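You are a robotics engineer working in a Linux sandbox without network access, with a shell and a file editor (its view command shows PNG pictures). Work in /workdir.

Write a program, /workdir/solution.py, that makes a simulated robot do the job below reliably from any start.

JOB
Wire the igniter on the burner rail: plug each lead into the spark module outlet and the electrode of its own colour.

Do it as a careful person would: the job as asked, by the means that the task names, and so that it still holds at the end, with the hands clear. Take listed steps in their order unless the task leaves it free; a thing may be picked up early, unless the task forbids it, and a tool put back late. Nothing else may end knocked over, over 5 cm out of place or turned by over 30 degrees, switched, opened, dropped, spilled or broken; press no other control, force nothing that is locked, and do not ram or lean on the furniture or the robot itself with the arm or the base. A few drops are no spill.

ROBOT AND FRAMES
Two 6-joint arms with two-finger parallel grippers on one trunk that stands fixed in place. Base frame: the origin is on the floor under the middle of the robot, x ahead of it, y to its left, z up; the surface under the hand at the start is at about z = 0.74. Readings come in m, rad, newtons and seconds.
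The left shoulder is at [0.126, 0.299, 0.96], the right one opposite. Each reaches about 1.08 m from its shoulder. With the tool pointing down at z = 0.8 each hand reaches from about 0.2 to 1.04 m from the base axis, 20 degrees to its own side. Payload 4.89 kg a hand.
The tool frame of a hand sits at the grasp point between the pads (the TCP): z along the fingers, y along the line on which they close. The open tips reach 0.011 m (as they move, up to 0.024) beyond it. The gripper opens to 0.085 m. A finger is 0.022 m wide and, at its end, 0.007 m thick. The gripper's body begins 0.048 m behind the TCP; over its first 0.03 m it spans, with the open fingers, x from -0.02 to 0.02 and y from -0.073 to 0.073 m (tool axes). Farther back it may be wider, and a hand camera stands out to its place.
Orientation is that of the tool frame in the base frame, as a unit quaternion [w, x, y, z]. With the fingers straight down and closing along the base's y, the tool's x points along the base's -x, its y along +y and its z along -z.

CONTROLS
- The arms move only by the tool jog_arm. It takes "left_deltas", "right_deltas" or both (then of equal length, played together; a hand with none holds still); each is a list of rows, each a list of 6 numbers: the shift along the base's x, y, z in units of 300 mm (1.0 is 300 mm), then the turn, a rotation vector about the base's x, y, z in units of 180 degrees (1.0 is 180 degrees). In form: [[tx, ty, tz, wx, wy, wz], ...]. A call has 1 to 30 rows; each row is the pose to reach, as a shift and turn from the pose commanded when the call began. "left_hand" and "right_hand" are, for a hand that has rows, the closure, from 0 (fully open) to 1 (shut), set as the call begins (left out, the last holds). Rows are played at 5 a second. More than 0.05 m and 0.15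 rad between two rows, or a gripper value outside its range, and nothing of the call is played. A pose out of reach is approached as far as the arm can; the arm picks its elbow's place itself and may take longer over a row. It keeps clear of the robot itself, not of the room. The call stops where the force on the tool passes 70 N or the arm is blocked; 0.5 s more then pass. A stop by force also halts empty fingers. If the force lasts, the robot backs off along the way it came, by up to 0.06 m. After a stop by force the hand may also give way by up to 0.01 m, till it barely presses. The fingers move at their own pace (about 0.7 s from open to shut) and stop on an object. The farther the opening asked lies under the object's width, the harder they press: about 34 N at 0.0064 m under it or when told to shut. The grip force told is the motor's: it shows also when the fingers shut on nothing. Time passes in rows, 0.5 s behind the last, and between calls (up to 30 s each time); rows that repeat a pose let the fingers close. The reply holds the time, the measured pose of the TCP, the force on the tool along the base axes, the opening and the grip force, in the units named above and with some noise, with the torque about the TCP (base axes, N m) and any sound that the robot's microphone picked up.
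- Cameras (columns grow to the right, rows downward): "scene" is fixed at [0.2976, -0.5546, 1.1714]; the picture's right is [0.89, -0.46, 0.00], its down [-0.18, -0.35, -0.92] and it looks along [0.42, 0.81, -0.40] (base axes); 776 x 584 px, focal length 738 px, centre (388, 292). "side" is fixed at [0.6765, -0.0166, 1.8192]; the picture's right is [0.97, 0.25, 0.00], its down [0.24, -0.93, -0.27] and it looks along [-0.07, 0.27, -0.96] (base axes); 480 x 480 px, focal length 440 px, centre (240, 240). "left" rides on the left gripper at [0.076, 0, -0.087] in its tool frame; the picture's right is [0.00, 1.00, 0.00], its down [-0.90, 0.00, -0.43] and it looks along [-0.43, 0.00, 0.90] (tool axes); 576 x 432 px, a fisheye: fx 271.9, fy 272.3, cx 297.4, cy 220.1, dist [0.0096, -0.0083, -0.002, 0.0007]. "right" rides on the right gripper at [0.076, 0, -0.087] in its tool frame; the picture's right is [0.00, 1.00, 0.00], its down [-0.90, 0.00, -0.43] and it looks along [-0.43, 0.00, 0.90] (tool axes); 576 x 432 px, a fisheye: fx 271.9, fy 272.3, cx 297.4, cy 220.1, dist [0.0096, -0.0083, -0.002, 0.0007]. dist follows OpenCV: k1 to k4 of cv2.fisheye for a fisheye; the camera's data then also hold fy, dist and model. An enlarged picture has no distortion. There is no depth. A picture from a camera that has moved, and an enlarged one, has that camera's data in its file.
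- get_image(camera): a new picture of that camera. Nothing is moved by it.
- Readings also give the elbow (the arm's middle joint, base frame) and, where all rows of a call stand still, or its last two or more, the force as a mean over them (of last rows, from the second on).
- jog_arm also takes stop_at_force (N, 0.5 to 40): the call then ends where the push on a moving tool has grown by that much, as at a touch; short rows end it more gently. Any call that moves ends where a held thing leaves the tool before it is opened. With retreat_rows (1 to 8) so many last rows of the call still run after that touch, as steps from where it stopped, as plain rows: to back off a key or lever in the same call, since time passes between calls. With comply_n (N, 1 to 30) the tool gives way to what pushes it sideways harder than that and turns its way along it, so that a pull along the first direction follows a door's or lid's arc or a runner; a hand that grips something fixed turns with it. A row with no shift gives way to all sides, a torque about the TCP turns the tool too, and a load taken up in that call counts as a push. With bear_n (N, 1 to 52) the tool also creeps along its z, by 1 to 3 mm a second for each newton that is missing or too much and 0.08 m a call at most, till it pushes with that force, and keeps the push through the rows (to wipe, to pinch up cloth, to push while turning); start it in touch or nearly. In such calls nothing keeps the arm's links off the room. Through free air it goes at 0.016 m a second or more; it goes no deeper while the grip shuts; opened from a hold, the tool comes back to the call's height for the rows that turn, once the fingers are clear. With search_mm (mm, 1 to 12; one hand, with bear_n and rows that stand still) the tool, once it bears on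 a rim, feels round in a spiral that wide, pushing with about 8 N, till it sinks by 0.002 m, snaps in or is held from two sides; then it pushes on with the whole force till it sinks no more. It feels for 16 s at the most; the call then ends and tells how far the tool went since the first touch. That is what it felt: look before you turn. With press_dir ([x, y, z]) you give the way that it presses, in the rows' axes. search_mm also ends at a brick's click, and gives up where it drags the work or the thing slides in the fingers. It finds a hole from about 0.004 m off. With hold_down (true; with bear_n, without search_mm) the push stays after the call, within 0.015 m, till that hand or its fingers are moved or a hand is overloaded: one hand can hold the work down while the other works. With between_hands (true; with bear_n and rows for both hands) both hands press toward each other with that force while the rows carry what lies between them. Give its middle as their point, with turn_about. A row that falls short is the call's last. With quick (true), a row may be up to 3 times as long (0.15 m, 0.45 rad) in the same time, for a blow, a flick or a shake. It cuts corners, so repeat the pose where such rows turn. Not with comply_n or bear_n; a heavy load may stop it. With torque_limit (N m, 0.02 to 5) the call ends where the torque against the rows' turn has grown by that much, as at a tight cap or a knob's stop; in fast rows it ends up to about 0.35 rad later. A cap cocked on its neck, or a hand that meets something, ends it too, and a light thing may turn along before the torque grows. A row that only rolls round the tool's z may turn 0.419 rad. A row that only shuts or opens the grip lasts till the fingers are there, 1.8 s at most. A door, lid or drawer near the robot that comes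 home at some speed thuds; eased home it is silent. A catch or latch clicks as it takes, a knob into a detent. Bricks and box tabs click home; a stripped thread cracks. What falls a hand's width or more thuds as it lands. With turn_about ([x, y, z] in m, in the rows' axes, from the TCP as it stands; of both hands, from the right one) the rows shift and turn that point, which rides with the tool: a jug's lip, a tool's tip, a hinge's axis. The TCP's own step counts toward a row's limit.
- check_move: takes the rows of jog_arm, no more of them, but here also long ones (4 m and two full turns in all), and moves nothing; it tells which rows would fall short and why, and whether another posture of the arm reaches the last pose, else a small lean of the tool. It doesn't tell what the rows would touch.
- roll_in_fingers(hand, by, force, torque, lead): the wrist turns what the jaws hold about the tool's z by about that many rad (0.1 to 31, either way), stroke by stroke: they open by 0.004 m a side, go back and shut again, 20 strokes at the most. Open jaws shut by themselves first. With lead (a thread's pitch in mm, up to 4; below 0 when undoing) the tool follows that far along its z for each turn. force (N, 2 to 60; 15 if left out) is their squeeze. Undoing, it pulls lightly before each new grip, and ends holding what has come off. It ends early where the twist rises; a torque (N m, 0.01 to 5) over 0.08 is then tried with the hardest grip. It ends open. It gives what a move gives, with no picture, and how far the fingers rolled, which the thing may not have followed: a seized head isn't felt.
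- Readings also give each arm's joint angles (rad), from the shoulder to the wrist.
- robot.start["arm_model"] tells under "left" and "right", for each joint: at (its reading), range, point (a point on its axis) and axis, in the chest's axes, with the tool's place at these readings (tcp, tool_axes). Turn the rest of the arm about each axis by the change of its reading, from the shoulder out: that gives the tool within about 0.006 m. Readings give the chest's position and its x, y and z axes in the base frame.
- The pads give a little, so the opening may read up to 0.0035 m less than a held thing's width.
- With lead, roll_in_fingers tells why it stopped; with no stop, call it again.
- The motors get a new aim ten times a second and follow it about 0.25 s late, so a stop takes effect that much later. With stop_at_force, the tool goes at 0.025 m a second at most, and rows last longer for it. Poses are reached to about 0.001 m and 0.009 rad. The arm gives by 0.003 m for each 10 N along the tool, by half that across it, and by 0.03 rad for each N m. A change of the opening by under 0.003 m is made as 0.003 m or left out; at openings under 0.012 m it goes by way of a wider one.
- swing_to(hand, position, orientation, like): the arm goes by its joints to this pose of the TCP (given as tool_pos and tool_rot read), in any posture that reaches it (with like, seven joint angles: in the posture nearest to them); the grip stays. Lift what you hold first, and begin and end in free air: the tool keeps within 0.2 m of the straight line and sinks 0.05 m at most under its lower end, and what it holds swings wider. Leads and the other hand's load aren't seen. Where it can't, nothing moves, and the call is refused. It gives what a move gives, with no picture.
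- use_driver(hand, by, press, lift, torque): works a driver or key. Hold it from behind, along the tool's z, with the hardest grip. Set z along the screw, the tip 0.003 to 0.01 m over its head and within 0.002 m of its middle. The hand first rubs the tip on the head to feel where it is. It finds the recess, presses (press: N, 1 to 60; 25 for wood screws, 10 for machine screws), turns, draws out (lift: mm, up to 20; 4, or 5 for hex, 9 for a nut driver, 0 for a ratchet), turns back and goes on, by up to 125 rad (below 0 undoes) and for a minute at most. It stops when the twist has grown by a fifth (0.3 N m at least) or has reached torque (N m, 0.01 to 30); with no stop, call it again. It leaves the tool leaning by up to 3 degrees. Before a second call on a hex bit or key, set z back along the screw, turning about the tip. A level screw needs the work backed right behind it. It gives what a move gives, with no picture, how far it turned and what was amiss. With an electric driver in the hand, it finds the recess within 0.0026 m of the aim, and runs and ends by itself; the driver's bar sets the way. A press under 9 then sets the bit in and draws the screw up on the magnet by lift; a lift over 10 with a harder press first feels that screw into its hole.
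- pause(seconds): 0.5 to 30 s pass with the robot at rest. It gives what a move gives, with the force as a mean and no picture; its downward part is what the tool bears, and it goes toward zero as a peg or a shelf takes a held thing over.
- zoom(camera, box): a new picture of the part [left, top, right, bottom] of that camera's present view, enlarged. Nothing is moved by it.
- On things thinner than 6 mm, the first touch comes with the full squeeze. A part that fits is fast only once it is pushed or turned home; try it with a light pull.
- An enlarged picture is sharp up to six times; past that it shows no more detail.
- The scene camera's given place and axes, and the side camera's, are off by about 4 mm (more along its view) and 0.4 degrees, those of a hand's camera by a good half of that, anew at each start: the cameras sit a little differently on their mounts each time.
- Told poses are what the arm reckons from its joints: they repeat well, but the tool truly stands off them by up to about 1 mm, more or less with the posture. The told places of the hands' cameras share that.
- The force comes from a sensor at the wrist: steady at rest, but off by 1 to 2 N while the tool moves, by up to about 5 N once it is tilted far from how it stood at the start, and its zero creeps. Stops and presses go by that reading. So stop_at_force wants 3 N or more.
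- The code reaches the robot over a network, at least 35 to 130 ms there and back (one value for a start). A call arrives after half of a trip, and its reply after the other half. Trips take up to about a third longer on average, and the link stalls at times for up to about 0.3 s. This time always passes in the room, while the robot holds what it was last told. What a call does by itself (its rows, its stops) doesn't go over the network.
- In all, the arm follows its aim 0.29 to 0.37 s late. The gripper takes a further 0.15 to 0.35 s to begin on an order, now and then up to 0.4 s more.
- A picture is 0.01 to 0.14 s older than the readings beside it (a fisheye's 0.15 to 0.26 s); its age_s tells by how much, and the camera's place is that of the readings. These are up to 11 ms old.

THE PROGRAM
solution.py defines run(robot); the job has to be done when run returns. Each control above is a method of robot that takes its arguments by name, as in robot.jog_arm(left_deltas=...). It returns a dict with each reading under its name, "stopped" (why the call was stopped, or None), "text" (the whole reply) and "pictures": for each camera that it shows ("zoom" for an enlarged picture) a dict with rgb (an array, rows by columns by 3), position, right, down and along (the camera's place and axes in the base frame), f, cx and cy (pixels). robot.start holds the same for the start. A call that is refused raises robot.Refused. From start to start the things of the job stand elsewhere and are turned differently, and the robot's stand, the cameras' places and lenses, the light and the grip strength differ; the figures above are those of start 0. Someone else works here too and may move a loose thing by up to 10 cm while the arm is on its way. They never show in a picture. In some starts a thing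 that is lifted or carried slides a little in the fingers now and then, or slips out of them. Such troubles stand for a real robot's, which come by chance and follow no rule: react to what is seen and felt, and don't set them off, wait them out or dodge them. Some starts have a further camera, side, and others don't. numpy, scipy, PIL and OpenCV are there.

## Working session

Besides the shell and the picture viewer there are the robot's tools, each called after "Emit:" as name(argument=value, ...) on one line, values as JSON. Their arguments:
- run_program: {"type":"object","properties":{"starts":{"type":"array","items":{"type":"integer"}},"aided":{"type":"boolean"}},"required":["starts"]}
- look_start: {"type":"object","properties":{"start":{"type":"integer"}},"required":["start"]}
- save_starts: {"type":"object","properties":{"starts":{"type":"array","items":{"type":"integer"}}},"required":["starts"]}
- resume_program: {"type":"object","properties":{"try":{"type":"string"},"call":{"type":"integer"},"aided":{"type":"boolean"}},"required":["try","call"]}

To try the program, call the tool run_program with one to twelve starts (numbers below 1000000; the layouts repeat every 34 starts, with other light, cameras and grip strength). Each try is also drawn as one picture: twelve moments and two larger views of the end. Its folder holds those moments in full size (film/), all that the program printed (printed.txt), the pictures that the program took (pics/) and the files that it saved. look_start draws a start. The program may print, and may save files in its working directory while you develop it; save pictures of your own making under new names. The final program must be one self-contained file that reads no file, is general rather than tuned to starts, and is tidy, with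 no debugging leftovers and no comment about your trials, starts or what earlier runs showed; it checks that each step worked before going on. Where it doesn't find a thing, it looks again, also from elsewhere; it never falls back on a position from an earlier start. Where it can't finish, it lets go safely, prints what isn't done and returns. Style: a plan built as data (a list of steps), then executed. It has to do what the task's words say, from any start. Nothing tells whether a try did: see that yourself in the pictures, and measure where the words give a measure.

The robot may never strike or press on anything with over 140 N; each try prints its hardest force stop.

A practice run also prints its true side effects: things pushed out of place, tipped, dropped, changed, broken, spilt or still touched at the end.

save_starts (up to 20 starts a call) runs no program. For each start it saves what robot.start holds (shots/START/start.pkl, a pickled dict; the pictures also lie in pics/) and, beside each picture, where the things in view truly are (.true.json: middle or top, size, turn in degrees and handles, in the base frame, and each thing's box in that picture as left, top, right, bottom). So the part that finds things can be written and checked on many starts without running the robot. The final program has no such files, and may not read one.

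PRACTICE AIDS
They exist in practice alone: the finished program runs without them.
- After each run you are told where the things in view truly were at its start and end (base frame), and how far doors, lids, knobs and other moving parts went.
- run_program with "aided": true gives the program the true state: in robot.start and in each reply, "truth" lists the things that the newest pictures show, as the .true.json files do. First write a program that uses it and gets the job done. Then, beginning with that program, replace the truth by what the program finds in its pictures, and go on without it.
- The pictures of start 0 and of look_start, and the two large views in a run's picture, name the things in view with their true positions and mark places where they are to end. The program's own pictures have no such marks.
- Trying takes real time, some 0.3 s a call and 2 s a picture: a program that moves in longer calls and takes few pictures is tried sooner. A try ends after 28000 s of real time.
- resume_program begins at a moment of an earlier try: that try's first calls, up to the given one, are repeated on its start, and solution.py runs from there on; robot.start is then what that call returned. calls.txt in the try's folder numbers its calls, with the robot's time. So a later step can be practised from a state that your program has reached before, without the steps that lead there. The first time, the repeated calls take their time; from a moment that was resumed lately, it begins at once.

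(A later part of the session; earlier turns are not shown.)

```bash
cd /workdir; cat > summ.py <<'E'
import pickle, json, glob, numpy as np, cv2
ims=[];ims2=[]
for s in range(34):
    st=pickle.load(open(f'shots/{s}/start.pkl','rb'))
    things={}
    for f in glob.glob(f'shots/{s}/pics/*.true.json'):
        for t in json.load(open(f))['things']:
            things[(t['name'],tuple(t['centre']))]=t
    print(s, list(st['pictures']), 'L',st['left_tool_pos'],'R',st['right_tool_pos'], 'scene', st['pictures']['scene']['position'], st['chest position'])
    for (n,c),t in sorted(things.items()):
        if 'tray' in n or 'rail' in n or not('plug' in n or 'lead' in n): print('    ',n,c,t.get('size'),t.get('yaw'),t.get('foot_top_z'))
    print('    ', [(n[:1],c[:2],t['yaw']) for (n,c),t in sorted(things.items()) if 'plug' in n])
    ims.append(cv2.resize(st['pictures']['scene']['rgb'],(388,292),interpolation=cv2.INTER_AREA))
    if 'side' in st['pictures']: ims2.append(cv2.resize(st['pictures']['side']['rgb'],(320,320),interpolation=cv2.INTER_AREA))
def mont(ims,n):
    while len(ims)%n: ims.append(np.zeros_like(ims[0]))
    return np.vstack([np.hstack(ims[i:i+n]) for i in range(0,len(ims),n)])[:,:,::-1]
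cv2.imwrite('m1.png',mont(ims[:20],5)); cv2.imwrite('m2.png',mont(ims2[:24],6))
E
python3 summ.py
```

```text
0 ['scene', 'right', 'left', 'side'] L [0.4922, 0.5022, 1.0114] R [0.5585, -0.0517, 1.0138] scene [ 0.2976 -0.5546  1.1714] [0.0001, 0.0001, 0.9601]
     burner rail (0.726, 0.288, 0.766) [0.31, 0.2, 0.052] -80.0 [0.74, 0.792]
     first lead tray (0.775, 0.626, 0.747) [0.24, 0.27, 0.014] -100.0 [0.74, 0.754]
     second lead tray (0.668, -0.056, 0.747) [0.24, 0.27, 0.014] -90.0 [0.74, 0.754]
     [('b', (0.689, 0.558), -100.0), ('b', (0.697, 0.605), -100.0), ('g', (0.594, -0.138), -90.0), ('g', (0.594, -0.09), -90.0), ('r', (0.594, -0.022), -90.0), ('r', (0.594, 0.026), -90.0), ('y', (0.708, 0.672), -100.0), ('y', (0.716, 0.719), -100.0)]
1 ['scene', 'right', 'left', 'side'] L [0.3839, 0.5206, 1.0809] R [0.3829, 0.0646, 1.0876] scene [ 0.4911 -0.4563  1.3975] [-0.0, 0.0001, 0.9599]
     burner rail (0.67, 0.389, 0.766) [0.31, 0.2, 0.052] -97.0 [0.74, 0.792]
     [('b', (0.604, 0.657), -92.0), ('b', (0.606, 0.705), -92.0), ('g', (0.642, -0.024), -104.0), ('g', (0.654, 0.023), -104.0), ('r', (0.67, 0.089), -104.0), ('r', (0.681, 0.136), -104.0), ('y', (0.608, 0.773), -92.0), ('y', (0.61, 0.821), -92.0)]
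2 ['scene', 'right', 'left', 'side'] L [0.3721, 0.5535, 1.0868] R [0.5568, 0.0639, 1.0397] scene [ 0.9267 -0.5358  1.1505] [0.0001, 0.0001, 0.9599]
     burner rail (0.687, 0.377, 0.766) [0.31, 0.2, 0.052] -91.0 [0.74, 0.792]
     second lead tray (0.745, 0.042, 0.747) [0.24, 0.27, 0.014] -84.0 [0.74, 0.754]
     [('b', (0.736, 0.669), -68.0), ('b', (0.754, 0.625), -68.0), ('g', (0.676, 0.0), -84.0), ('g', (0.681, -0.048), -84.0), ('r', (0.663, 0.115), -84.0), ('r', (0.668, 0.068), -84.0), ('y', (0.692, 0.777), -68.0), ('y', (0.71, 0.732), -68.0)]
3 ['scene', 'right', 'left', 'side'] L [0.4409, 0.6173, 1.0471] R [0.5594, 0.0301, 1.075] scene [ 0.6685 -0.5599  1.1583] [0.0002, -0.0003, 0.9601]
     second lead tray (0.804, 0.061, 0.747) [0.24, 0.27, 0.014] -108.0 [0.74, 0.754]
     [('b', (0.682, 0.673), -106.0), ('b', (0.695, 0.719), -106.0), ('g', (0.708, 0.005), -108.0), ('g', (0.723, 0.051), -108.0), ('r', (0.744, 0.116), -108.0), ('r', (0.758, 0.161), -108.0), ('y', (0.714, 0.784), -106.0), ('y', (0.727, 0.83), -106.0)]
4 ['scene', 'right', 'left', 'side'] L [0.4322, 0.5609, 1.0914] R [0.4676, 0.0792, 1.0043] scene [ 0.4816 -0.5583  1.1489] [0.0001, -0.0001, 0.96]
     burner rail (0.693, 0.404, 0.766) [0.31, 0.2, 0.052] -92.0 [0.74, 0.792]
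     second lead tray (0.713, 0.047, 0.747) [0.24, 0.27, 0.014] -113.0 [0.74, 0.754]
     [('b', (0.667, 0.673), -103.0), ('b', (0.678, 0.719), -103.0), ('g', (0.613, 0.0), -113.0), ('g', (0.632, 0.045), -113.0), ('r', (0.659, 0.107), -113.0), ('r', (0.677, 0.151), -113.0), ('y', (0.694, 0.786), -103.0), ('y', (0.704, 0.832), -103.0)]
5 ['scene', 'right', 'left', 'side'] L [0.3852, 0.5614, 1.0591] R [0.5604, -0.0031, 0.997] scene [ 0.8894 -0.502   1.1526] [0.0001, -0.0001, 0.96]
     second lead tray (0.709, 0.066, 0.747) [0.24, 0.27, 0.014] -92.0 [0.74, 0.754]
     [('b', (0.634, 0.608), -91.0), ('b', (0.635, 0.656), -91.0), ('g', (0.633, -0.014), -92.0), ('g', (0.634, 0.034), -92.0), ('r', (0.636, 0.102), -92.0), ('r', (0.638, 0.15), -92.0), ('y', (0.636, 0.724), -91.0), ('y', (0.637, 0.772), -91.0)]
6 ['scene', 'right', 'left', 'side'] L [0.6071, 0.4882, 1.0805] R [0.5607, -0.0137, 1.0068] scene [0.0772 0.6908 1.481 ] [-0.0001, -0.0001, 0.9601]
     burner rail (0.744, 0.295, 0.766) [0.31, 0.2, 0.052] -84.0 [0.74, 0.792]
     first lead tray (0.809, 0.607, 0.747) [0.24, 0.27, 0.014] -89.0 [0.74, 0.754]
     second lead tray (0.782, -0.031, 0.747) [0.24, 0.27, 0.014] -90.0 [0.74, 0.754]
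     [('b', (0.735, 0.572), -89.0), ('b', (0.736, 0.524), -89.0), ('g', (0.708, -0.113), -90.0), ('g', (0.708, -0.064), -90.0), ('r', (0.708, 0.004), -90.0), ('r', (0.708, 0.051), -90.0), ('y', (0.734, 0.64), -89.0), ('y', (0.734, 0.688), -89.0)]
7 ['scene', 'right', 'left', 'side'] L [0.5419, 0.5993, 1.0005] R [0.4709, 0.0567, 1.0119] scene [ 0.7029 -0.6775  1.7457] [-0.0001, 0.0, 0.96]
     burner rail (0.718, 0.342, 0.766) [0.31, 0.2, 0.052] -80.0 [0.74, 0.792]
     first lead tray (0.752, 0.666, 0.747) [0.24, 0.27, 0.014] -96.0 [0.74, 0.754]
     second lead tray (0.753, 0.023, 0.747) [0.24, 0.27, 0.014] -87.0 [0.74, 0.754]
     [('b', (0.67, 0.593), -96.0), ('b', (0.675, 0.64), -96.0), ('g', (0.68, -0.014), -87.0), ('g', (0.683, -0.062), -87.0), ('r', (0.675, 0.101), -87.0), ('r', (0.677, 0.054), -87.0), ('y', (0.682, 0.708), -96.0), ('y', (0.687, 0.756), -96.0)]
8 ['scene', 'right', 'left', 'side'] L [0.4253, 0.6236, 1.0577] R [0.5547, 0.082, 1.0001] scene [ 0.4245 -0.5587  1.1285] [0.0002, 0.0, 0.9601]
     burner rail (0.668, 0.384, 0.766) [0.31, 0.2, 0.052] -84.0 [0.74, 0.792]
     second lead tray (0.729, 0.042, 0.747) [0.24, 0.27, 0.014] -88.0 [0.74, 0.754]
     [('b', (0.701, 0.681), -78.0), ('b', (0.71, 0.634), -78.0), ('g', (0.657, 0.005), -88.0), ('g', (0.658, -0.043), -88.0), ('r', (0.653, 0.121), -88.0), ('r', (0.654, 0.073), -88.0), ('y', (0.677, 0.795), -78.0), ('y', (0.687, 0.748), -78.0)]
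9 ['scene', 'right', 'left', 'side'] L [0.4813, 0.5343, 1.0015] R [0.5601, -0.027, 1.0078] scene [ 0.6312 -0.3258  1.617 ] [-0.0001, 0.0, 0.96]
     burner rail (0.702, 0.347, 0.766) [0.31, 0.2, 0.052] -83.0 [0.74, 0.792]
     first lead tray (0.798, 0.671, 0.747) [0.24, 0.27, 0.014] -87.0 [0.74, 0.754]
     second lead tray (0.789, 0.021, 0.747) [0.24, 0.27, 0.014] -79.0 [0.74, 0.754]
     [('b', (0.726, 0.633), -87.0), ('b', (0.729, 0.585), -87.0), ('g', (0.723, -0.027), -79.0), ('g', (0.732, -0.074), -79.0), ('r', (0.701, 0.087), -79.0), ('r', (0.71, 0.04), -79.0), ('y', (0.719, 0.749), -87.0), ('y', (0.722, 0.701), -87.0)]
10 ['scene', 'right', 'left', 'side'] L [0.4258, 0.4788, 1.0702] R [0.5548, 0.0831, 1.0263] scene [ 0.523  -0.5687  1.0889] [-0.0001, -0.0001, 0.9599]
     burner rail (0.75, 0.384, 0.766) [0.31, 0.2, 0.052] -87.0 [0.74, 0.792]
     second lead tray (0.708, 0.065, 0.747) [0.24, 0.27, 0.014] -97.0 [0.74, 0.754]
     [('b', (0.626, 0.67), -97.0), ('b', (0.632, 0.717), -97.0), ('g', (0.625, -0.009), -97.0), ('g', (0.631, 0.039), -96.0), ('r', (0.639, 0.107), -97.0), ('r', (0.644, 0.154), -96.0), ('y', (0.641, 0.785), -97.0), ('y', (0.647, 0.832), -97.0)]
11 ['scene', 'right', 'left', 'side'] L [0.4128, 0.5713, 1.0768] R [0.4691, 0.0672, 1.0871] scene [-0.1232  0.7466  1.4069] [0.0001, 0.0, 0.9599]
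     second lead tray (0.753, 0.065, 0.747) [0.24, 0.27, 0.014] -77.0 [0.74, 0.754]
     [('b', (0.659, 0.695), -77.0), ('b', (0.67, 0.649), -77.0), ('g', (0.688, 0.015), -77.0), ('g', (0.699, -0.032), -77.0), ('r', (0.662, 0.128), -77.0), ('r', (0.673, 0.081), -77.0), ('y', (0.633, 0.808), -77.0), ('y', (0.644, 0.762), -77.0)]
12 ['scene', 'right', 'left', 'side'] L [0.3889, 0.5493, 1.0711] R [0.4678, 0.0733, 1.0211] scene [ 0.6681 -0.3856  1.5173] [-0.0, -0.0002, 0.96]
     burner rail (0.671, 0.388, 0.766) [0.31, 0.2, 0.052] -96.0 [0.74, 0.792]
     second lead tray (0.715, 0.05, 0.747) [0.24, 0.27, 0.014] -102.0 [0.74, 0.754]
     [('b', (0.613, 0.668), -104.0), ('b', (0.624, 0.714), -104.0), ('g', (0.625, -0.015), -102.0), ('g', (0.635, 0.032), -102.0), ('r', (0.649, 0.098), -102.0), ('r', (0.659, 0.145), -102.0), ('y', (0.641, 0.78), -104.0), ('y', (0.652, 0.827), -104.0)]
13 ['scene', 'right', 'left', 'side'] L [0.4786, 0.5883, 1.0381] R [0.5601, 0.0189, 1.0668] scene [ 0.4269 -0.5448  1.25  ] [-0.0001, -0.0001, 0.9601]
     burner rail (0.696, 0.33, 0.766) [0.31, 0.2, 0.052] -91.0 [0.74, 0.792]
     first lead tray (0.794, 0.669, 0.747) [0.24, 0.27, 0.014] -114.0 [0.74, 0.754]
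     second lead tray (0.746, 0.015, 0.747) [0.24, 0.27, 0.014] -87.0 [0.74, 0.754]
     [('b', (0.693, 0.623), -114.0), ('b', (0.713, 0.667), -114.0), ('g', (0.674, -0.023), -87.0), ('g', (0.677, -0.071), -87.0), ('r', (0.667, 0.093), -87.0), ('r', (0.67, 0.045), -87.0), ('y', (0.74, 0.73), -114.0), ('y', (0.759, 0.774), -114.0)]
14 ['scene', 'right', 'left', 'side'] L [0.535, 0.5658, 1.0023] R [0.5607, 0.0075, 1.0419] scene [-0.0532  0.7088  1.4691] [0.0, 0.0001, 0.96]
     burner rail (0.671, 0.394, 0.766) [0.31, 0.2, 0.052] -94.0 [0.74, 0.792]
     first lead tray (0.786, 0.709, 0.747) [0.24, 0.27, 0.014] -98.0 [0.74, 0.754]
     second lead tray (0.749, 0.057, 0.747) [0.24, 0.27, 0.014] -72.0 [0.74, 0.754]
     [('b', (0.701, 0.638), -98.0), ('b', (0.708, 0.686), -98.0), ('g', (0.689, 0.002), -72.0), ('g', (0.703, -0.044), -72.0), ('r', (0.653, 0.112), -72.0), ('r', (0.668, 0.067), -72.0), ('y', (0.717, 0.753), -98.0), ('y', (0.724, 0.801), -98.0)]
15 ['scene', 'right', 'left', 'side'] L [0.4585, 0.4743, 1.0373] R [0.5565, 0.0646, 1.0328] scene [ 0.7434 -0.4423  1.4293] [-0.0, 0.0, 0.96]
     burner rail (0.679, 0.386, 0.766) [0.31, 0.2, 0.052] -95.0 [0.74, 0.792]
     second lead tray (0.803, 0.052, 0.747) [0.24, 0.27, 0.014] -81.0 [0.74, 0.754]
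     [('b', (0.695, 0.675), -104.0), ('b', (0.707, 0.722), -104.0), ('g', (0.735, 0.007), -81.0), ('g', (0.743, -0.041), -81.0), ('r', (0.717, 0.121), -81.0), ('r', (0.725, 0.074), -81.0), ('y', (0.723, 0.788), -104.0), ('y', (0.735, 0.834), -104.0)]
16 ['scene', 'right', 'left', 'side'] L [0.5359, 0.5149, 1.0431] R [0.5593, -0.036, 1.0463] scene [ 0.7838 -0.8362  1.5426] [0.0002, -0.0001, 0.96]
     burner rail (0.693, 0.283, 0.766) [0.31, 0.2, 0.052] -92.0 [0.74, 0.792]
     first lead tray (0.685, 0.623, 0.747) [0.24, 0.27, 0.014] -101.0 [0.74, 0.754]
     second lead tray (0.723, -0.061, 0.747) [0.24, 0.27, 0.014] -79.0 [0.74, 0.754]
     [('b', (0.596, 0.557), -101.0), ('b', (0.606, 0.604), -101.0), ('g', (0.656, -0.108), -79.0), ('g', (0.665, -0.155), -79.0), ('r', (0.635, 0.006), -79.0), ('r', (0.644, -0.041), -79.0), ('y', (0.619, 0.671), -101.0), ('y', (0.629, 0.718), -101.0)]
17 ['scene', 'right', 'left', 'side'] L [0.4739, 0.4645, 1.0975] R [0.5603, 0.0166, 1.059] scene [ 0.6779 -0.3218  1.6391] [-0.0, 0.0, 0.9602]
     burner rail (0.742, 0.3, 0.766) [0.31, 0.2, 0.052] -89.0 [0.74, 0.792]
     second lead tray (0.711, -0.053, 0.747) [0.24, 0.27, 0.014] -77.0 [0.74, 0.754]
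     [('b', (0.665, 0.579), -84.0), ('b', (0.67, 0.531), -84.0), ('g', (0.647, -0.103), -77.0), ('g', (0.658, -0.149), -77.0), ('r', (0.621, 0.01), -77.0), ('r', (0.632, -0.036), -77.0), ('y', (0.652, 0.694), -84.0), ('y', (0.657, 0.646), -84.0)]
18 ['scene', 'right', 'left', 'side'] L [0.4962, 0.6366, 0.9919] R [0.4681, 0.0759, 1.0502] scene [ 0.816  -0.5481  1.0698] [0.0001, -0.0002, 0.9599]
     burner rail (0.69, 0.384, 0.766) [0.31, 0.2, 0.052] -91.0 [0.74, 0.792]
     first lead tray (0.693, 0.706, 0.747) [0.24, 0.27, 0.014] -98.0 [0.74, 0.754]
     second lead tray (0.719, 0.03, 0.747) [0.24, 0.27, 0.014] -93.0 [0.74, 0.754]
     [('b', (0.608, 0.635), -98.0), ('b', (0.615, 0.683), -98.0), ('g', (0.641, -0.047), -93.0), ('g', (0.643, 0.001), -93.0), ('r', (0.648, 0.069), -93.0), ('r', (0.65, 0.117), -93.0), ('y', (0.624, 0.75), -98.0), ('y', (0.631, 0.798), -98.0)]
19 ['scene', 'right', 'left', 'side'] L [0.4889, 0.5932, 1.0291] R [0.4712, 0.055, 1.0669] scene [ 0.7542 -0.3854  1.4861] [-0.0, -0.0002, 0.96]
     burner rail (0.669, 0.383, 0.766) [0.31, 0.2, 0.052] -84.0 [0.74, 0.792]
     first lead tray (0.695, 0.722, 0.747) [0.24, 0.27, 0.014] -80.0 [0.74, 0.754]
     second lead tray (0.712, 0.043, 0.747) [0.24, 0.27, 0.014] -91.0 [0.74, 0.754]
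     [('b', (0.628, 0.676), -80.0), ('b', (0.637, 0.628), -80.0), ('g', (0.637, -0.038), -91.0), ('g', (0.638, 0.01), -91.0), ('r', (0.639, 0.078), -91.0), ('r', (0.64, 0.126), -91.0), ('y', (0.608, 0.79), -80.0), ('y', (0.616, 0.743), -80.0)]
20 ['scene', 'right', 'left', 'side'] L [0.5221, 0.5526, 0.9972] R [0.5609, 0.0109, 1.0118] scene [ 0.6825 -0.4695  1.9013] [0.0, -0.0, 0.9599]
     burner rail (0.751, 0.374, 0.766) [0.31, 0.2, 0.052] -89.0 [0.74, 0.792]
     first lead tray (0.681, 0.692, 0.747) [0.24, 0.27, 0.014] -81.0 [0.74, 0.754]
     second lead tray (0.72, 0.043, 0.747) [0.24, 0.27, 0.014] -99.0 [0.74, 0.754]
     [('b', (0.614, 0.646), -81.0), ('b', (0.621, 0.599), -81.0), ('g', (0.634, -0.027), -99.0), ('g', (0.641, 0.02), -99.0), ('r', (0.652, 0.087), -99.0), ('r', (0.659, 0.135), -99.0), ('y', (0.595, 0.761), -81.0), ('y', (0.603, 0.713), -81.0)]
21 ['scene', 'right', 'left', 'side'] L [0.3428, 0.5076, 1.0347] R [0.5605, 0.0191, 1.0182] scene [ 0.8624 -0.5098  1.1294] [-0.0, -0.0002, 0.9599]
     second lead tray (0.69, 0.064, 0.747) [0.24, 0.27, 0.014] -90.0 [0.74, 0.754]
     [('b', (0.603, 0.706), -88.0), ('b', (0.605, 0.658), -88.0), ('g', (0.615, -0.018), -90.0), ('g', (0.616, 0.03), -90.0), ('r', (0.616, 0.098), -90.0), ('r', (0.616, 0.146), -90.0), ('y', (0.6, 0.821), -88.0), ('y', (0.601, 0.774), -88.0)]
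22 ['scene', 'right', 'left', 'side'] L [0.4258, 0.4867, 1.0532] R [0.5606, -0.0227, 1.0036] scene [ 0.7991 -0.5814  1.159 ] [-0.0001, 0.0, 0.9601]
     second lead tray (0.794, 0.033, 0.747) [0.24, 0.27, 0.014] -85.0 [0.74, 0.754]
     [('b', (0.642, 0.639), -114.0), ('b', (0.661, 0.683), -114.0), ('g', (0.723, -0.007), -85.0), ('g', (0.727, -0.055), -85.0), ('r', (0.714, 0.108), -85.0), ('r', (0.717, 0.061), -85.0), ('y', (0.689, 0.745), -114.0), ('y', (0.709, 0.788), -114.0)]
23 ['scene', 'right', 'left', 'side'] L [0.5202, 0.4697, 1.05] R [0.5598, -0.0355, 1.0687] scene [ 0.3832 -0.5645  1.0835] [-0.0001, -0.0001, 0.9601]
     burner rail (0.73, 0.339, 0.766) [0.31, 0.2, 0.052] -85.0 [0.74, 0.792]
     first lead tray (0.719, 0.696, 0.747) [0.24, 0.27, 0.014] -76.0 [0.74, 0.754]
     second lead tray (0.756, -0.012, 0.747) [0.24, 0.27, 0.014] -75.0 [0.74, 0.754]
     [('b', (0.655, 0.645), -76.0), ('b', (0.667, 0.598), -76.0), ('g', (0.693, -0.064), -75.0), ('g', (0.706, -0.111), -75.0), ('r', (0.663, 0.047), -75.0), ('r', (0.675, 0.001), -75.0), ('y', (0.627, 0.757), -76.0), ('y', (0.639, 0.711), -76.0)]
24 ['scene', 'right', 'left', 'side'] L [0.4562, 0.427, 1.0659] R [0.592, -0.0636, 1.0017] scene [ 0.3107 -0.5527  1.2276] [-0.0002, -0.0001, 0.9602]
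     burner rail (0.728, 0.294, 0.766) [0.31, 0.2, 0.052] -97.0 [0.74, 0.792]
     second lead tray (0.741, -0.033, 0.747) [0.24, 0.27, 0.014] -100.0 [0.74, 0.754]
     [('b', (0.72, 0.535), -90.0), ('b', (0.72, 0.583), -90.0), ('g', (0.654, -0.101), -100.0), ('g', (0.662, -0.053), -100.0), ('r', (0.674, 0.014), -100.0), ('r', (0.682, 0.061), -100.0), ('y', (0.72, 0.651), -90.0), ('y', (0.72, 0.699), -90.0)]
25 ['scene', 'right', 'left', 'side'] L [0.3835, 0.5004, 0.9943] R [0.559, 0.0407, 1.0395] scene [ 0.6837 -0.2737  1.6453] [0.0, 0.0003, 0.9601]
     burner rail (0.709, 0.384, 0.766) [0.31, 0.2, 0.052] -88.0 [0.74, 0.792]
     second lead tray (0.702, 0.048, 0.747) [0.24, 0.27, 0.014] -99.0 [0.74, 0.754]
     [('b', (0.694, 0.654), -101.0), ('b', (0.703, 0.702), -101.0), ('g', (0.617, -0.022), -99.0), ('g', (0.624, 0.026), -99.0), ('r', (0.634, 0.093), -99.0), ('r', (0.642, 0.14), -99.0), ('y', (0.716, 0.768), -101.0), ('y', (0.725, 0.815), -101.0)]
26 ['scene', 'right', 'left', 'side'] L [0.4243, 0.5575, 1.0956] R [0.559, 0.0262, 0.9976] scene [-0.1149  0.608   1.4811] [-0.0001, 0.0, 0.96]
     burner rail (0.693, 0.382, 0.766) [0.31, 0.2, 0.052] -93.0 [0.74, 0.792]
     second lead tray (0.738, 0.074, 0.747) [0.24, 0.27, 0.014] -90.0 [0.74, 0.754]
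     [('b', (0.619, 0.633), -98.0), ('b', (0.625, 0.681), -98.0), ('g', (0.664, -0.008), -90.0), ('g', (0.664, 0.04), -90.0), ('r', (0.663, 0.156), -90.0), ('r', (0.664, 0.108), -90.0), ('y', (0.635, 0.748), -98.0), ('y', (0.642, 0.795), -98.0)]
27 ['scene', 'right', 'left', 'side'] L [0.4148, 0.5463, 1.0317] R [0.4461, -0.4335, 0.9969] scene [ 0.6421 -0.5489  1.7523] [-0.0, -0.0, 0.9601]
     burner rail (0.707, 0.405, 0.766) [0.31, 0.2, 0.052] -92.0 [0.74, 0.792]
     [('b', (0.633, 0.658), -92.0), ('b', (0.635, 0.706), -92.0), ('g', (0.751, -0.003), -71.0), ('g', (0.767, -0.048), -71.0), ('r', (0.712, 0.107), -71.0), ('r', (0.728, 0.062), -71.0), ('y', (0.636, 0.774), -92.0), ('y', (0.638, 0.821), -92.0)]
28 ['scene', 'right', 'left', 'side'] L [0.4756, 0.5049, 1.0963] R [0.4723, 0.042, 1.0133] scene [0.1073 0.8322 1.464 ] [0.0, 0.0001, 0.9599]
     burner rail (0.692, 0.351, 0.766) [0.31, 0.2, 0.052] -86.0 [0.74, 0.792]
     second lead tray (0.796, -0.008, 0.747) [0.24, 0.27, 0.014] -69.0 [0.74, 0.754]
     [('b', (0.632, 0.632), -75.0), ('b', (0.644, 0.586), -75.0), ('g', (0.739, -0.066), -69.0), ('g', (0.756, -0.111), -69.0), ('r', (0.698, 0.042), -69.0), ('r', (0.715, -0.003), -69.0), ('y', (0.603, 0.745), -75.0), ('y', (0.615, 0.698), -75.0)]
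29 ['scene', 'right', 'left', 'side'] L [0.4414, 0.4703, 1.0193] R [0.5604, -0.0105, 1.0458] scene [ 0.2841 -0.5935  1.0764] [0.0001, 0.0001, 0.9599]
     burner rail (0.74, 0.298, 0.766) [0.31, 0.2, 0.052] -95.0 [0.74, 0.792]
     second lead tray (0.684, -0.063, 0.747) [0.24, 0.27, 0.014] -92.0 [0.74, 0.754]
     [('b', (0.746, 0.573), -79.0), ('b', (0.755, 0.526), -79.0), ('g', (0.607, -0.142), -92.0), ('g', (0.609, -0.094), -92.0), ('r', (0.612, -0.026), -92.0), ('r', (0.614, 0.022), -92.0), ('y', (0.724, 0.687), -79.0), ('y', (0.733, 0.64), -79.0)]
30 ['scene', 'right', 'left', 'side'] L [0.4434, 0.4097, 1.0056] R [0.5599, -0.0324, 1.0814] scene [ 0.3193 -0.5318  1.2186] [-0.0, -0.0001, 0.9601]
     burner rail (0.714, 0.338, 0.766) [0.31, 0.2, 0.052] -84.0 [0.74, 0.792]
     second lead tray (0.738, -0.004, 0.747) [0.24, 0.27, 0.014] -102.0 [0.74, 0.754]
     [('b', (0.651, 0.633), -108.0), ('b', (0.666, 0.679), -108.0), ('g', (0.648, -0.068), -102.0), ('g', (0.659, -0.021), -102.0), ('r', (0.674, 0.045), -102.0), ('r', (0.684, 0.092), -102.0), ('y', (0.687, 0.744), -108.0), ('y', (0.701, 0.789), -108.0)]
31 ['scene', 'right', 'left', 'side'] L [0.5324, 0.4313, 1.0171] R [0.5597, 0.028, 1.0692] scene [ 0.3653 -0.6075  1.1092] [0.0001, 0.0005, 0.9598]
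     burner rail (0.682, 0.288, 0.766) [0.31, 0.2, 0.052] -87.0 [0.74, 0.792]
     first lead tray (0.691, 0.642, 0.747) [0.24, 0.27, 0.014] -85.0 [0.74, 0.754]
     second lead tray (0.717, -0.058, 0.747) [0.24, 0.27, 0.014] -101.0 [0.74, 0.754]
     [('b', (0.62, 0.601), -85.0), ('b', (0.625, 0.554), -85.0), ('g', (0.628, -0.125), -101.0), ('g', (0.638, -0.077), -101.0), ('r', (0.651, -0.011), -101.0), ('r', (0.66, 0.036), -101.0), ('y', (0.61, 0.717), -85.0), ('y', (0.614, 0.669), -85.0)]
32 ['scene', 'right', 'left', 'side'] L [0.4545, 0.4666, 1.0189] R [0.5567, 0.0589, 1.0323] scene [ 0.3779 -0.5204  1.1548] [0.0001, 0.0, 0.9599]
     burner rail (0.714, 0.4, 0.766) [0.31, 0.2, 0.052] -92.0 [0.74, 0.792]
     second lead tray (0.767, 0.075, 0.747) [0.24, 0.27, 0.014] -99.0 [0.74, 0.754]
     [('b', (0.616, 0.666), -104.0), ('b', (0.627, 0.713), -104.0), ('g', (0.681, 0.005), -99.0), ('g', (0.688, 0.053), -99.0), ('r', (0.699, 0.12), -99.0), ('r', (0.706, 0.167), -99.0), ('y', (0.644, 0.779), -104.0), ('y', (0.655, 0.825), -104.0)]
33 ['scene', 'right', 'left', 'side'] L [0.5003, 0.5396, 1.0139] R [0.5564, 0.0711, 1.0531] scene [ 0.7159 -0.4089  1.4859] [0.0002, 0.0001, 0.96]
     burner rail (0.693, 0.383, 0.766) [0.31, 0.2, 0.052] -88.0 [0.74, 0.792]
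     first lead tray (0.725, 0.729, 0.747) [0.24, 0.27, 0.014] -70.0 [0.74, 0.754]
     second lead tray (0.689, 0.054, 0.747) [0.24, 0.27, 0.014] -76.0 [0.74, 0.754]
     [('b', (0.666, 0.673), -70.0), ('b', (0.682, 0.627), -70.0), ('g', (0.625, 0.003), -76.0), ('g', (0.637, -0.043), -76.0), ('r', (0.597, 0.116), -76.0), ('r', (0.609, 0.07), -76.0), ('y', (0.628, 0.782), -70.0), ('y', (0.644, 0.737), -70.0)]
```

View /workdir/m1.png

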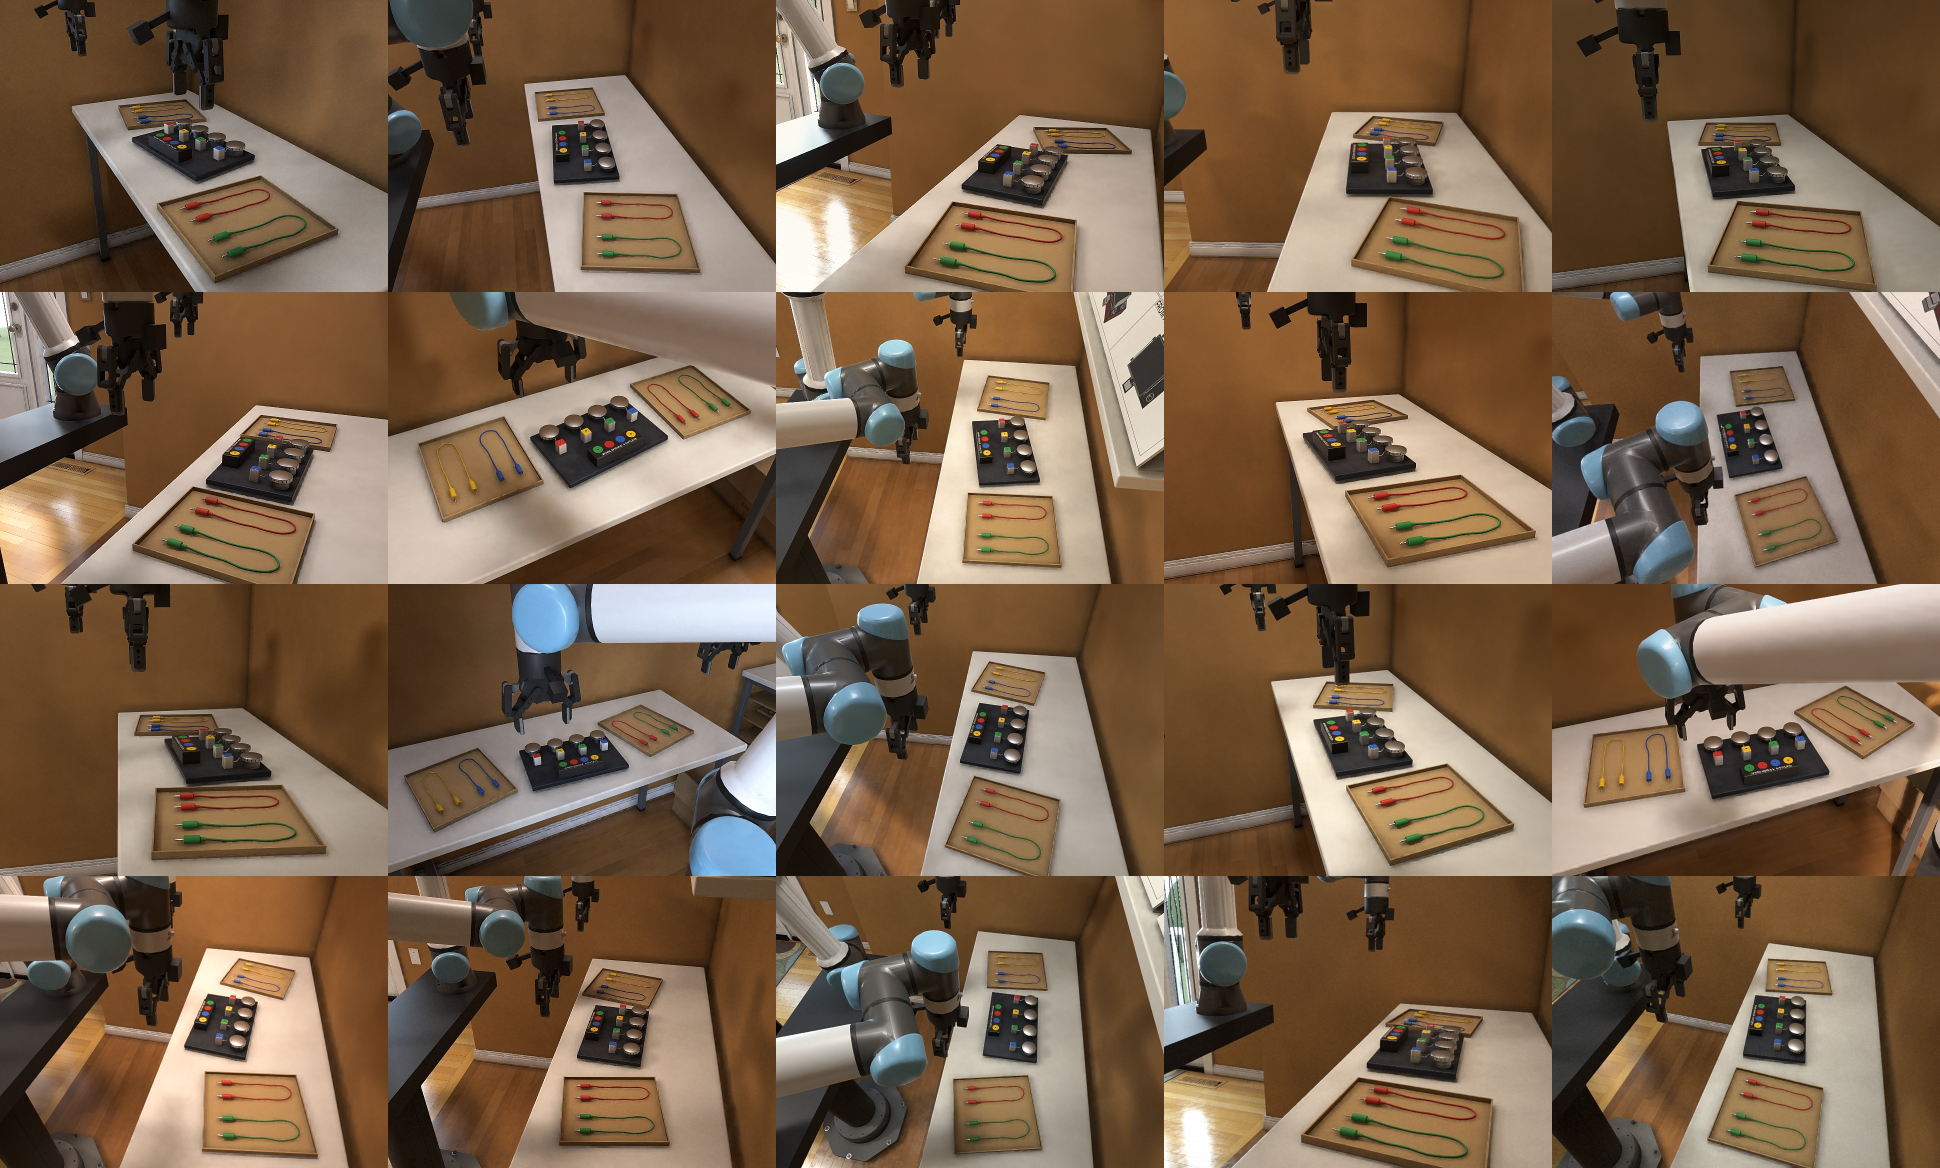

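View /workdir/m2.png

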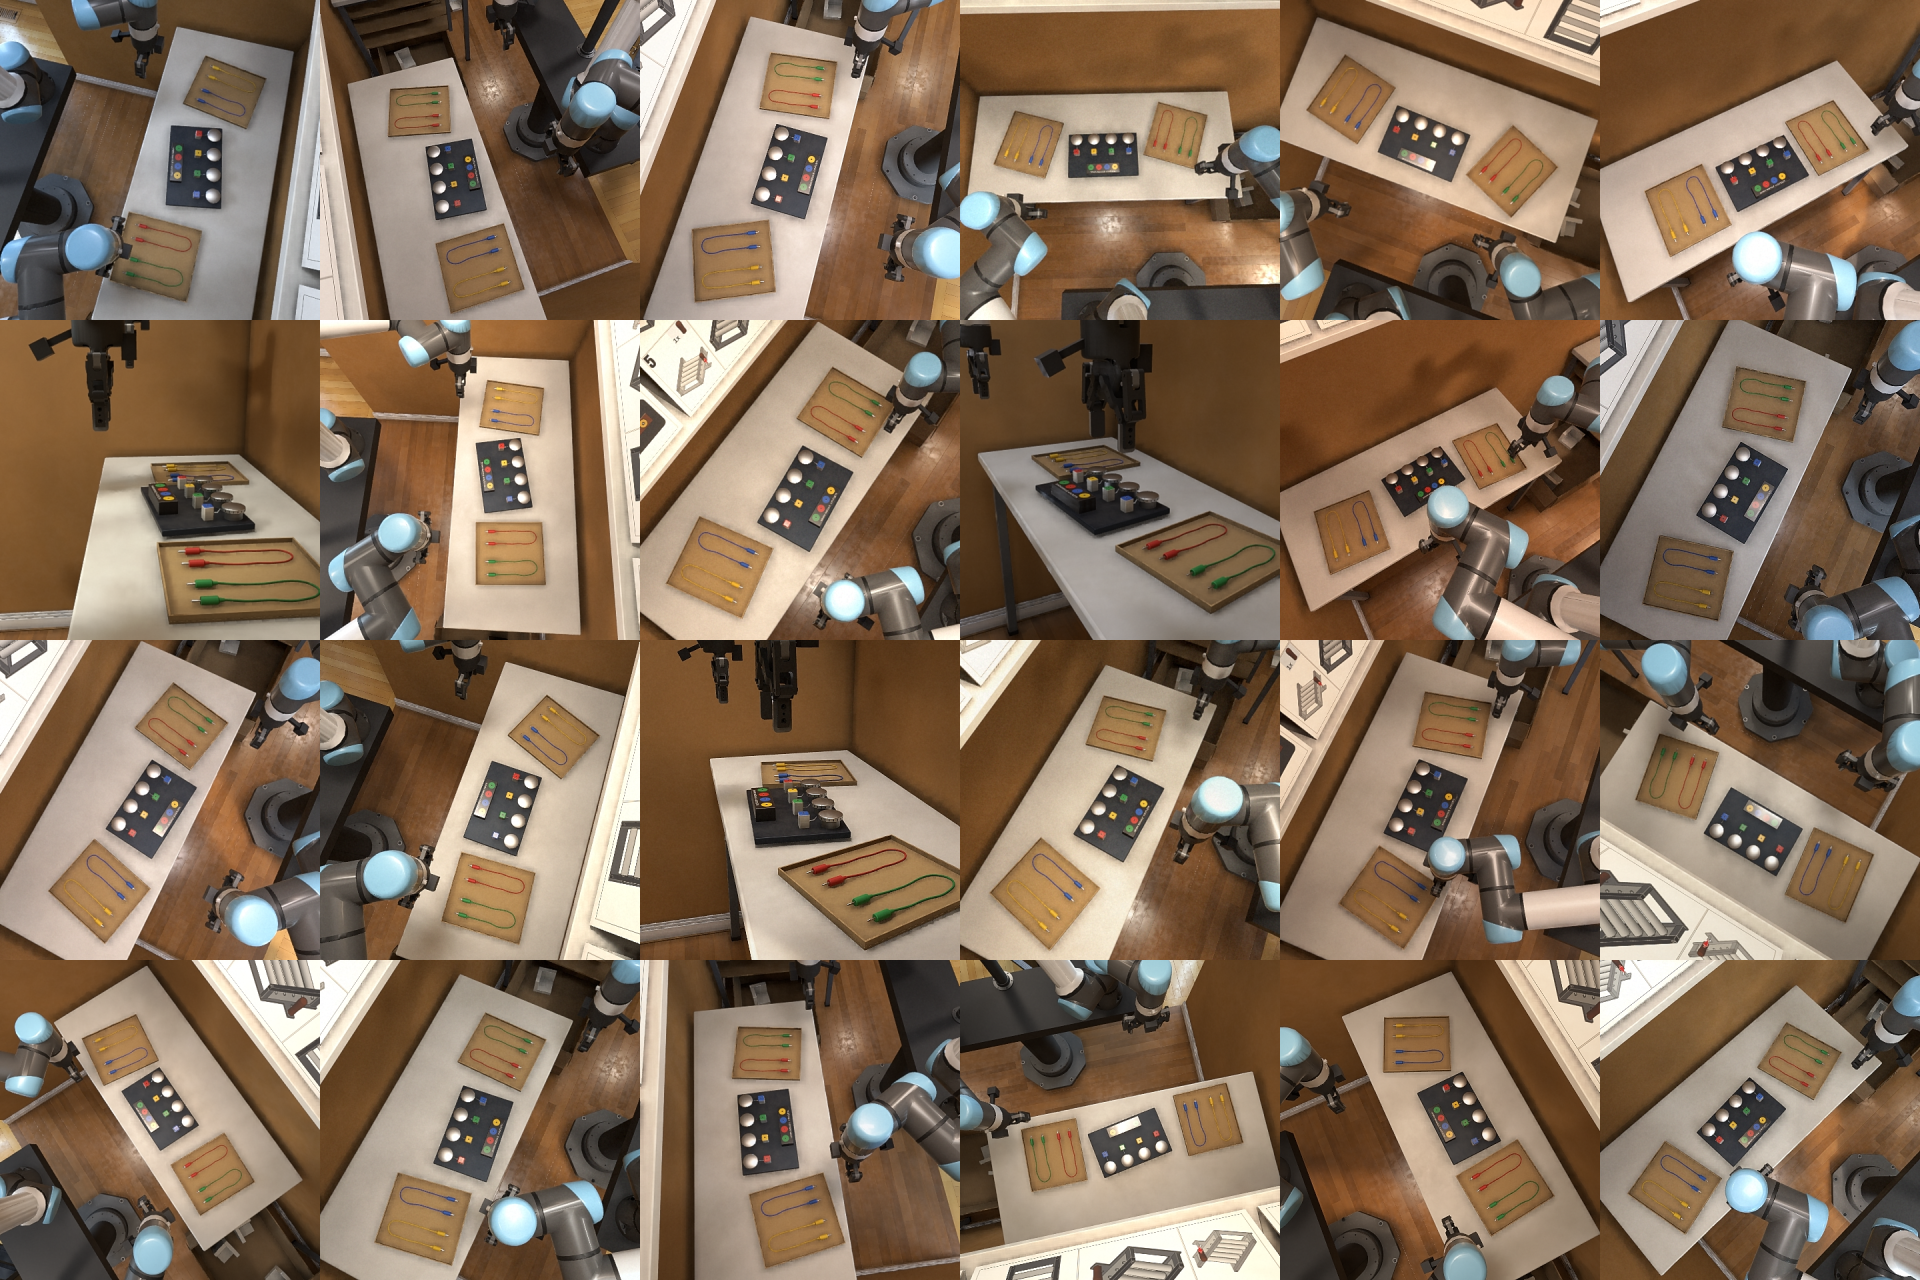

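```bash
cd /workdir; mkdir -p dev; cat > dev/base.py <<'E'
import numpy as np, cv2, pickle, time
from scipy.spatial.transform import Rotation as Rot, Slerp

def quat_to_R(q): return Rot.from_quat([q[1],q[2],q[3],q[0]]).as_matrix()
def R_to_quat(R):
    x,y,z,w=Rot.from_matrix(R).as_quat(); return [float(w),float(x),float(y),float(z)]
def rotv(v): return Rot.from_rotvec(v).as_matrix()
DOWN=np.diag([-1.,1.,-1.])
def tool_R(yaw,pitch):
    # pitch>0: fingers point away from the robot
    return rotv([0,0,yaw])@rotv([0,-pitch,0])@DOWN

class Arm:
    def __init__(s,robot,side):
        s.robot=robot; s.side=side; s.last=robot.start
        s.p=np.array(robot.start[side+'_tool_pos']); s.R=quat_to_R(robot.start[side+'_tool_rot'])
    def meas(s):
        return np.array(s.last[s.side+'_tool_pos']), quat_to_R(s.last[s.side+'_tool_rot'])
    def rows(s,p,R,step=0.04,turn=0.13):
        d=np.array(p)-s.p; w=Rot.from_matrix(R@s.R.T).as_rotvec()
        n=int(max(1,np.ceil(np.linalg.norm(d)/step),np.ceil(np.linalg.norm(w)/turn)))
        return [list(d*k/n/0.3)+list(w*k/n/np.pi) for k in range(1,n+1)]
    def go(s,p,R=None,hand=None,step=0.04,turn=0.13,hold=0,**kw):
        R=s.R if R is None else R
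        while True:
            rows=s.rows(p,R,step,turn); rows+= [rows[-1]]*hold
            part=rows[:30]
            a={s.side+'_deltas':[[float(x) for x in r] for r in part]}
            if hand is not None: a[s.side+'_hand']=float(hand)
            s.last=s.robot.jog_arm(**a,**kw)
            if s.last['stopped']:
                s.p,s.R=s.meas(); print('STOP',s.last['stopped']); return s.last
            s.p=s.p+np.array(part[-1][:3])*0.3; s.R=rotv(np.array(part[-1][3:])*np.pi)@s.R
            if len(rows)<=30: return s.last
E
cat > dev/p1.py <<'E'
def run(robot):
    L=Arm(robot,'left'); Rr=Arm(robot,'right')
    r=Rr.go([0.45,-0.35,1.05]); print(r['text'], list(r['pictures']))
    r=L.go([0.70,0.288,0.90],tool_R(0,0)); print(r['text'])
    r=robot.get_image(camera='left'); print(r['text'])
    r=robot.zoom(camera='left',box=[150,100,450,325]); print(r['text'],{k:v for k,v in r['pictures']['zoom'].items() if k!='rgb'}, r['pictures']['zoom']['rgb'].shape)
    r=L.go([0.58,0.265,0.83],tool_R(0.17,0.8)); print(r['text'])
    r=robot.get_image(camera='left')
    r=robot.zoom(camera='left',box=[180,120,420,300])
    r=L.go([0.62,0.1,0.92],tool_R(0,0))
    r=L.go([0.60,0.0,0.80],tool_R(0,0))
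    r=robot.get_image(camera='left')
    r=robot.zoom(camera='left',box=[200,140,400,290])
    r=robot.zoom(camera='scene',box=[340,380,470,480])
    r=robot.zoom(camera='scene',box=[280,220,480,370])
    r=L.go([0.60,0.0,0.80],tool_R(0,-0.785)); print(r['text'])
    r=robot.get_image(camera='left')
    r=robot.get_image(camera='scene')
    r=robot.get_image(camera='side')
E
cat dev/base.py dev/p1.py > solution.py
```

```text
(no output)
```

Emit:
run_program(starts=[0])

```text
start 0: the program ran to its end; ended at 15 s after 17 calls; force stops 0; side effects: none; picture: runs/004_start0/film.png
truly, at the start (base frame, m): yellow igniter lead middle [0.817, 0.678, 0.746]; yellow plug middle [0.716, 0.719, 0.75], turned -100.0 degrees; yellow plug middle [0.708, 0.672, 0.75], turned -100.0 degrees; blue igniter lead middle [0.798, 0.564, 0.746]; blue plug middle [0.697, 0.605, 0.75], turned -100.0 degrees; blue plug middle [0.689, 0.558, 0.75], turned -100.0 degrees; red igniter lead middle [0.701, 0.002, 0.746]; red plug middle [0.594, 0.026, 0.75], turned -90.0 degrees; red plug middle [0.594, -0.022, 0.75], turned -90.0 degrees; green igniter lead middle [0.701, -0.114, 0.746]; green plug middle [0.594, -0.09, 0.75], turned -90.0 degrees; green plug middle [0.594, -0.138, 0.75], turned -90.0 degrees; second lead tray middle [0.668, -0.056, 0.747], turned -90.0 degrees; burner rail middle [0.726, 0.288, 0.766], turned -80.0 degrees; first lead tray middle [0.775, 0.626, 0.747], turned -100.0 degrees
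truly, at the end (base frame, m): yellow igniter lead middle [0.817, 0.678, 0.746]; yellow plug middle [0.716, 0.719, 0.75], turned -100.0 degrees; yellow plug middle [0.708, 0.672, 0.75], turned -100.0 degrees; blue igniter lead middle [0.798, 0.564, 0.746]; blue plug middle [0.697, 0.605, 0.75], turned -100.0 degrees; blue plug middle [0.689, 0.558, 0.75], turned -100.0 degrees; red igniter lead middle [0.701, 0.002, 0.746]; red plug middle [0.594, 0.026, 0.75], turned -90.0 degrees; red plug middle [0.594, -0.022, 0.75], turned -90.0 degrees; green igniter lead middle [0.701, -0.114, 0.746]; green plug middle [0.594, -0.09, 0.75], turned -90.0 degrees; green plug middle [0.594, -0.138, 0.75], turned -90.0 degrees; second lead tray middle [0.668, -0.056, 0.747], turned -90.0 degrees; burner rail middle [0.726, 0.288, 0.766], turned -80.0 degrees
t_finger_gap: 0.0851
left_grasp_force: 0.0
left_joint angles: [-0.003, 0.485, 0.0, 1.602, 2.087, 1.571, -0.003]
left_elbow: [0.258, 0.414, 1.336]
right_tool_pos: [0.4499, -0.35, 1.0501]
right_tool_rot: [0.0, 0.0, 1.0, 0.0]
right_ft_force: [0.5, 0.1, 0.1]
right_torque: [-0.02, 0.1, 0.0]
right_finger_gap: 0.0851
right_grasp_force: 0.1
right_joint angles: [-0.166, -0.265, 0.0, 2.037, 1.772, 1.571, -0.168]
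right_elbow: [-0.0489, -0.3951, 1.3702]
left joints allow a turn about the tool's z of: [2.967, -2.967]
chest position: [0.0001, 0.0001, 0.9601]
chest axes: [[1.0, 0.0, 0.0], [0.0, 1.0, 0.0], [0.0, 0.0, 1.0]]
taken
1.59 times; it has an f, cx and cy of its own {'position': array([0.624, 0.288, 0.988]), 'right': array([-5.e-04,  1.e+00, -6.e-04]), 'down': array([9.030e-01, 8.000e-04, 4.297e-01]), 'along': array([ 4.297e-01, -4.000e-04, -9.030e-01]), 'f': 433.6, 'cx': 281.5, 'cy': 304.4, 'age_s': 0.178} (576, 576, 3)
clock: 8.6
left_tool_pos: [0.5805, 0.2653, 0.8293]
left_tool_rot: [0.387, -0.076, 0.918, 0.032]
left_ft_force: [2.4, -1.7, 1.2]
left_torque: [0.13, 0.39, 0.21]
left_finger_gap: 0.0851
left_grasp_force: 0.0
left_joint angles: [0.136, 0.583, 0.0, 2.389, 3.747, 1.785, 0.215]
left_elbow: [0.2909, 0.381, 1.3151]
right_tool_pos: [0.4498, -0.35, 1.0502]
right_tool_rot: [0.0, 0.0, 1.0, 0.0]
right_ft_force: [0.8, 0.0, 0.1]
right_torque: [0.0, 0.12, 0.01]
right_finger_gap: 0.0851
right_grasp_force: 0.1
right_joint angles: [-0.168, -0.265, 0.0, 2.037, 1.772, 1.571, -0.168]
right_elbow: [-0.0489, -0.3951, 1.3702]
left joints allow a turn about the tool's z of: [3.142, -2.793]
chest position: [0.0001, 0.0001, 0.9601]
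chest axes: [[1.0, 0.0, 0.0], [0.0, 1.0, 0.0], [0.0, 0.0, 1.0]]
clock: 14.9
left_tool_pos: [0.6001, 0.0001, 0.7999]
left_tool_rot: [-0.382, 0.0, 0.924, 0.0]
left_ft_force: [-2.2, 0.0, -0.7]
left_torque: [-0.02, -0.24, -0.07]
left_finger_gap: 0.0851
left_grasp_force: 0.0
left_joint angles: [0.37, 1.061, 0.0, 0.843, 1.155, 1.312, 0.269]
left_elbow: [0.4031, 0.279, 1.168]
right_tool_pos: [0.4499, -0.3501, 1.0501]
right_tool_rot: [0.001, 0.0, 1.0, 0.0]
right_ft_force: [0.2, 0.2, -0.3]
right_torque: [-0.02, 0.02, 0.02]
right_finger_gap: 0.0851
right_grasp_force: 0.1
right_joint angles: [-0.166, -0.267, 0.0, 2.037, 1.772, 1.571, -0.166]
right_elbow: [-0.0489, -0.3951, 1.3702]
left joints allow a turn about the tool's z of: [3.316, -2.793]
chest position: [0.0002, 0.0, 0.9601]
chest axes: [[1.0, 0.0, -0.0001], [0.0, 1.0, 0.0001], [0.0001, -0.0001, 1.0]]
```

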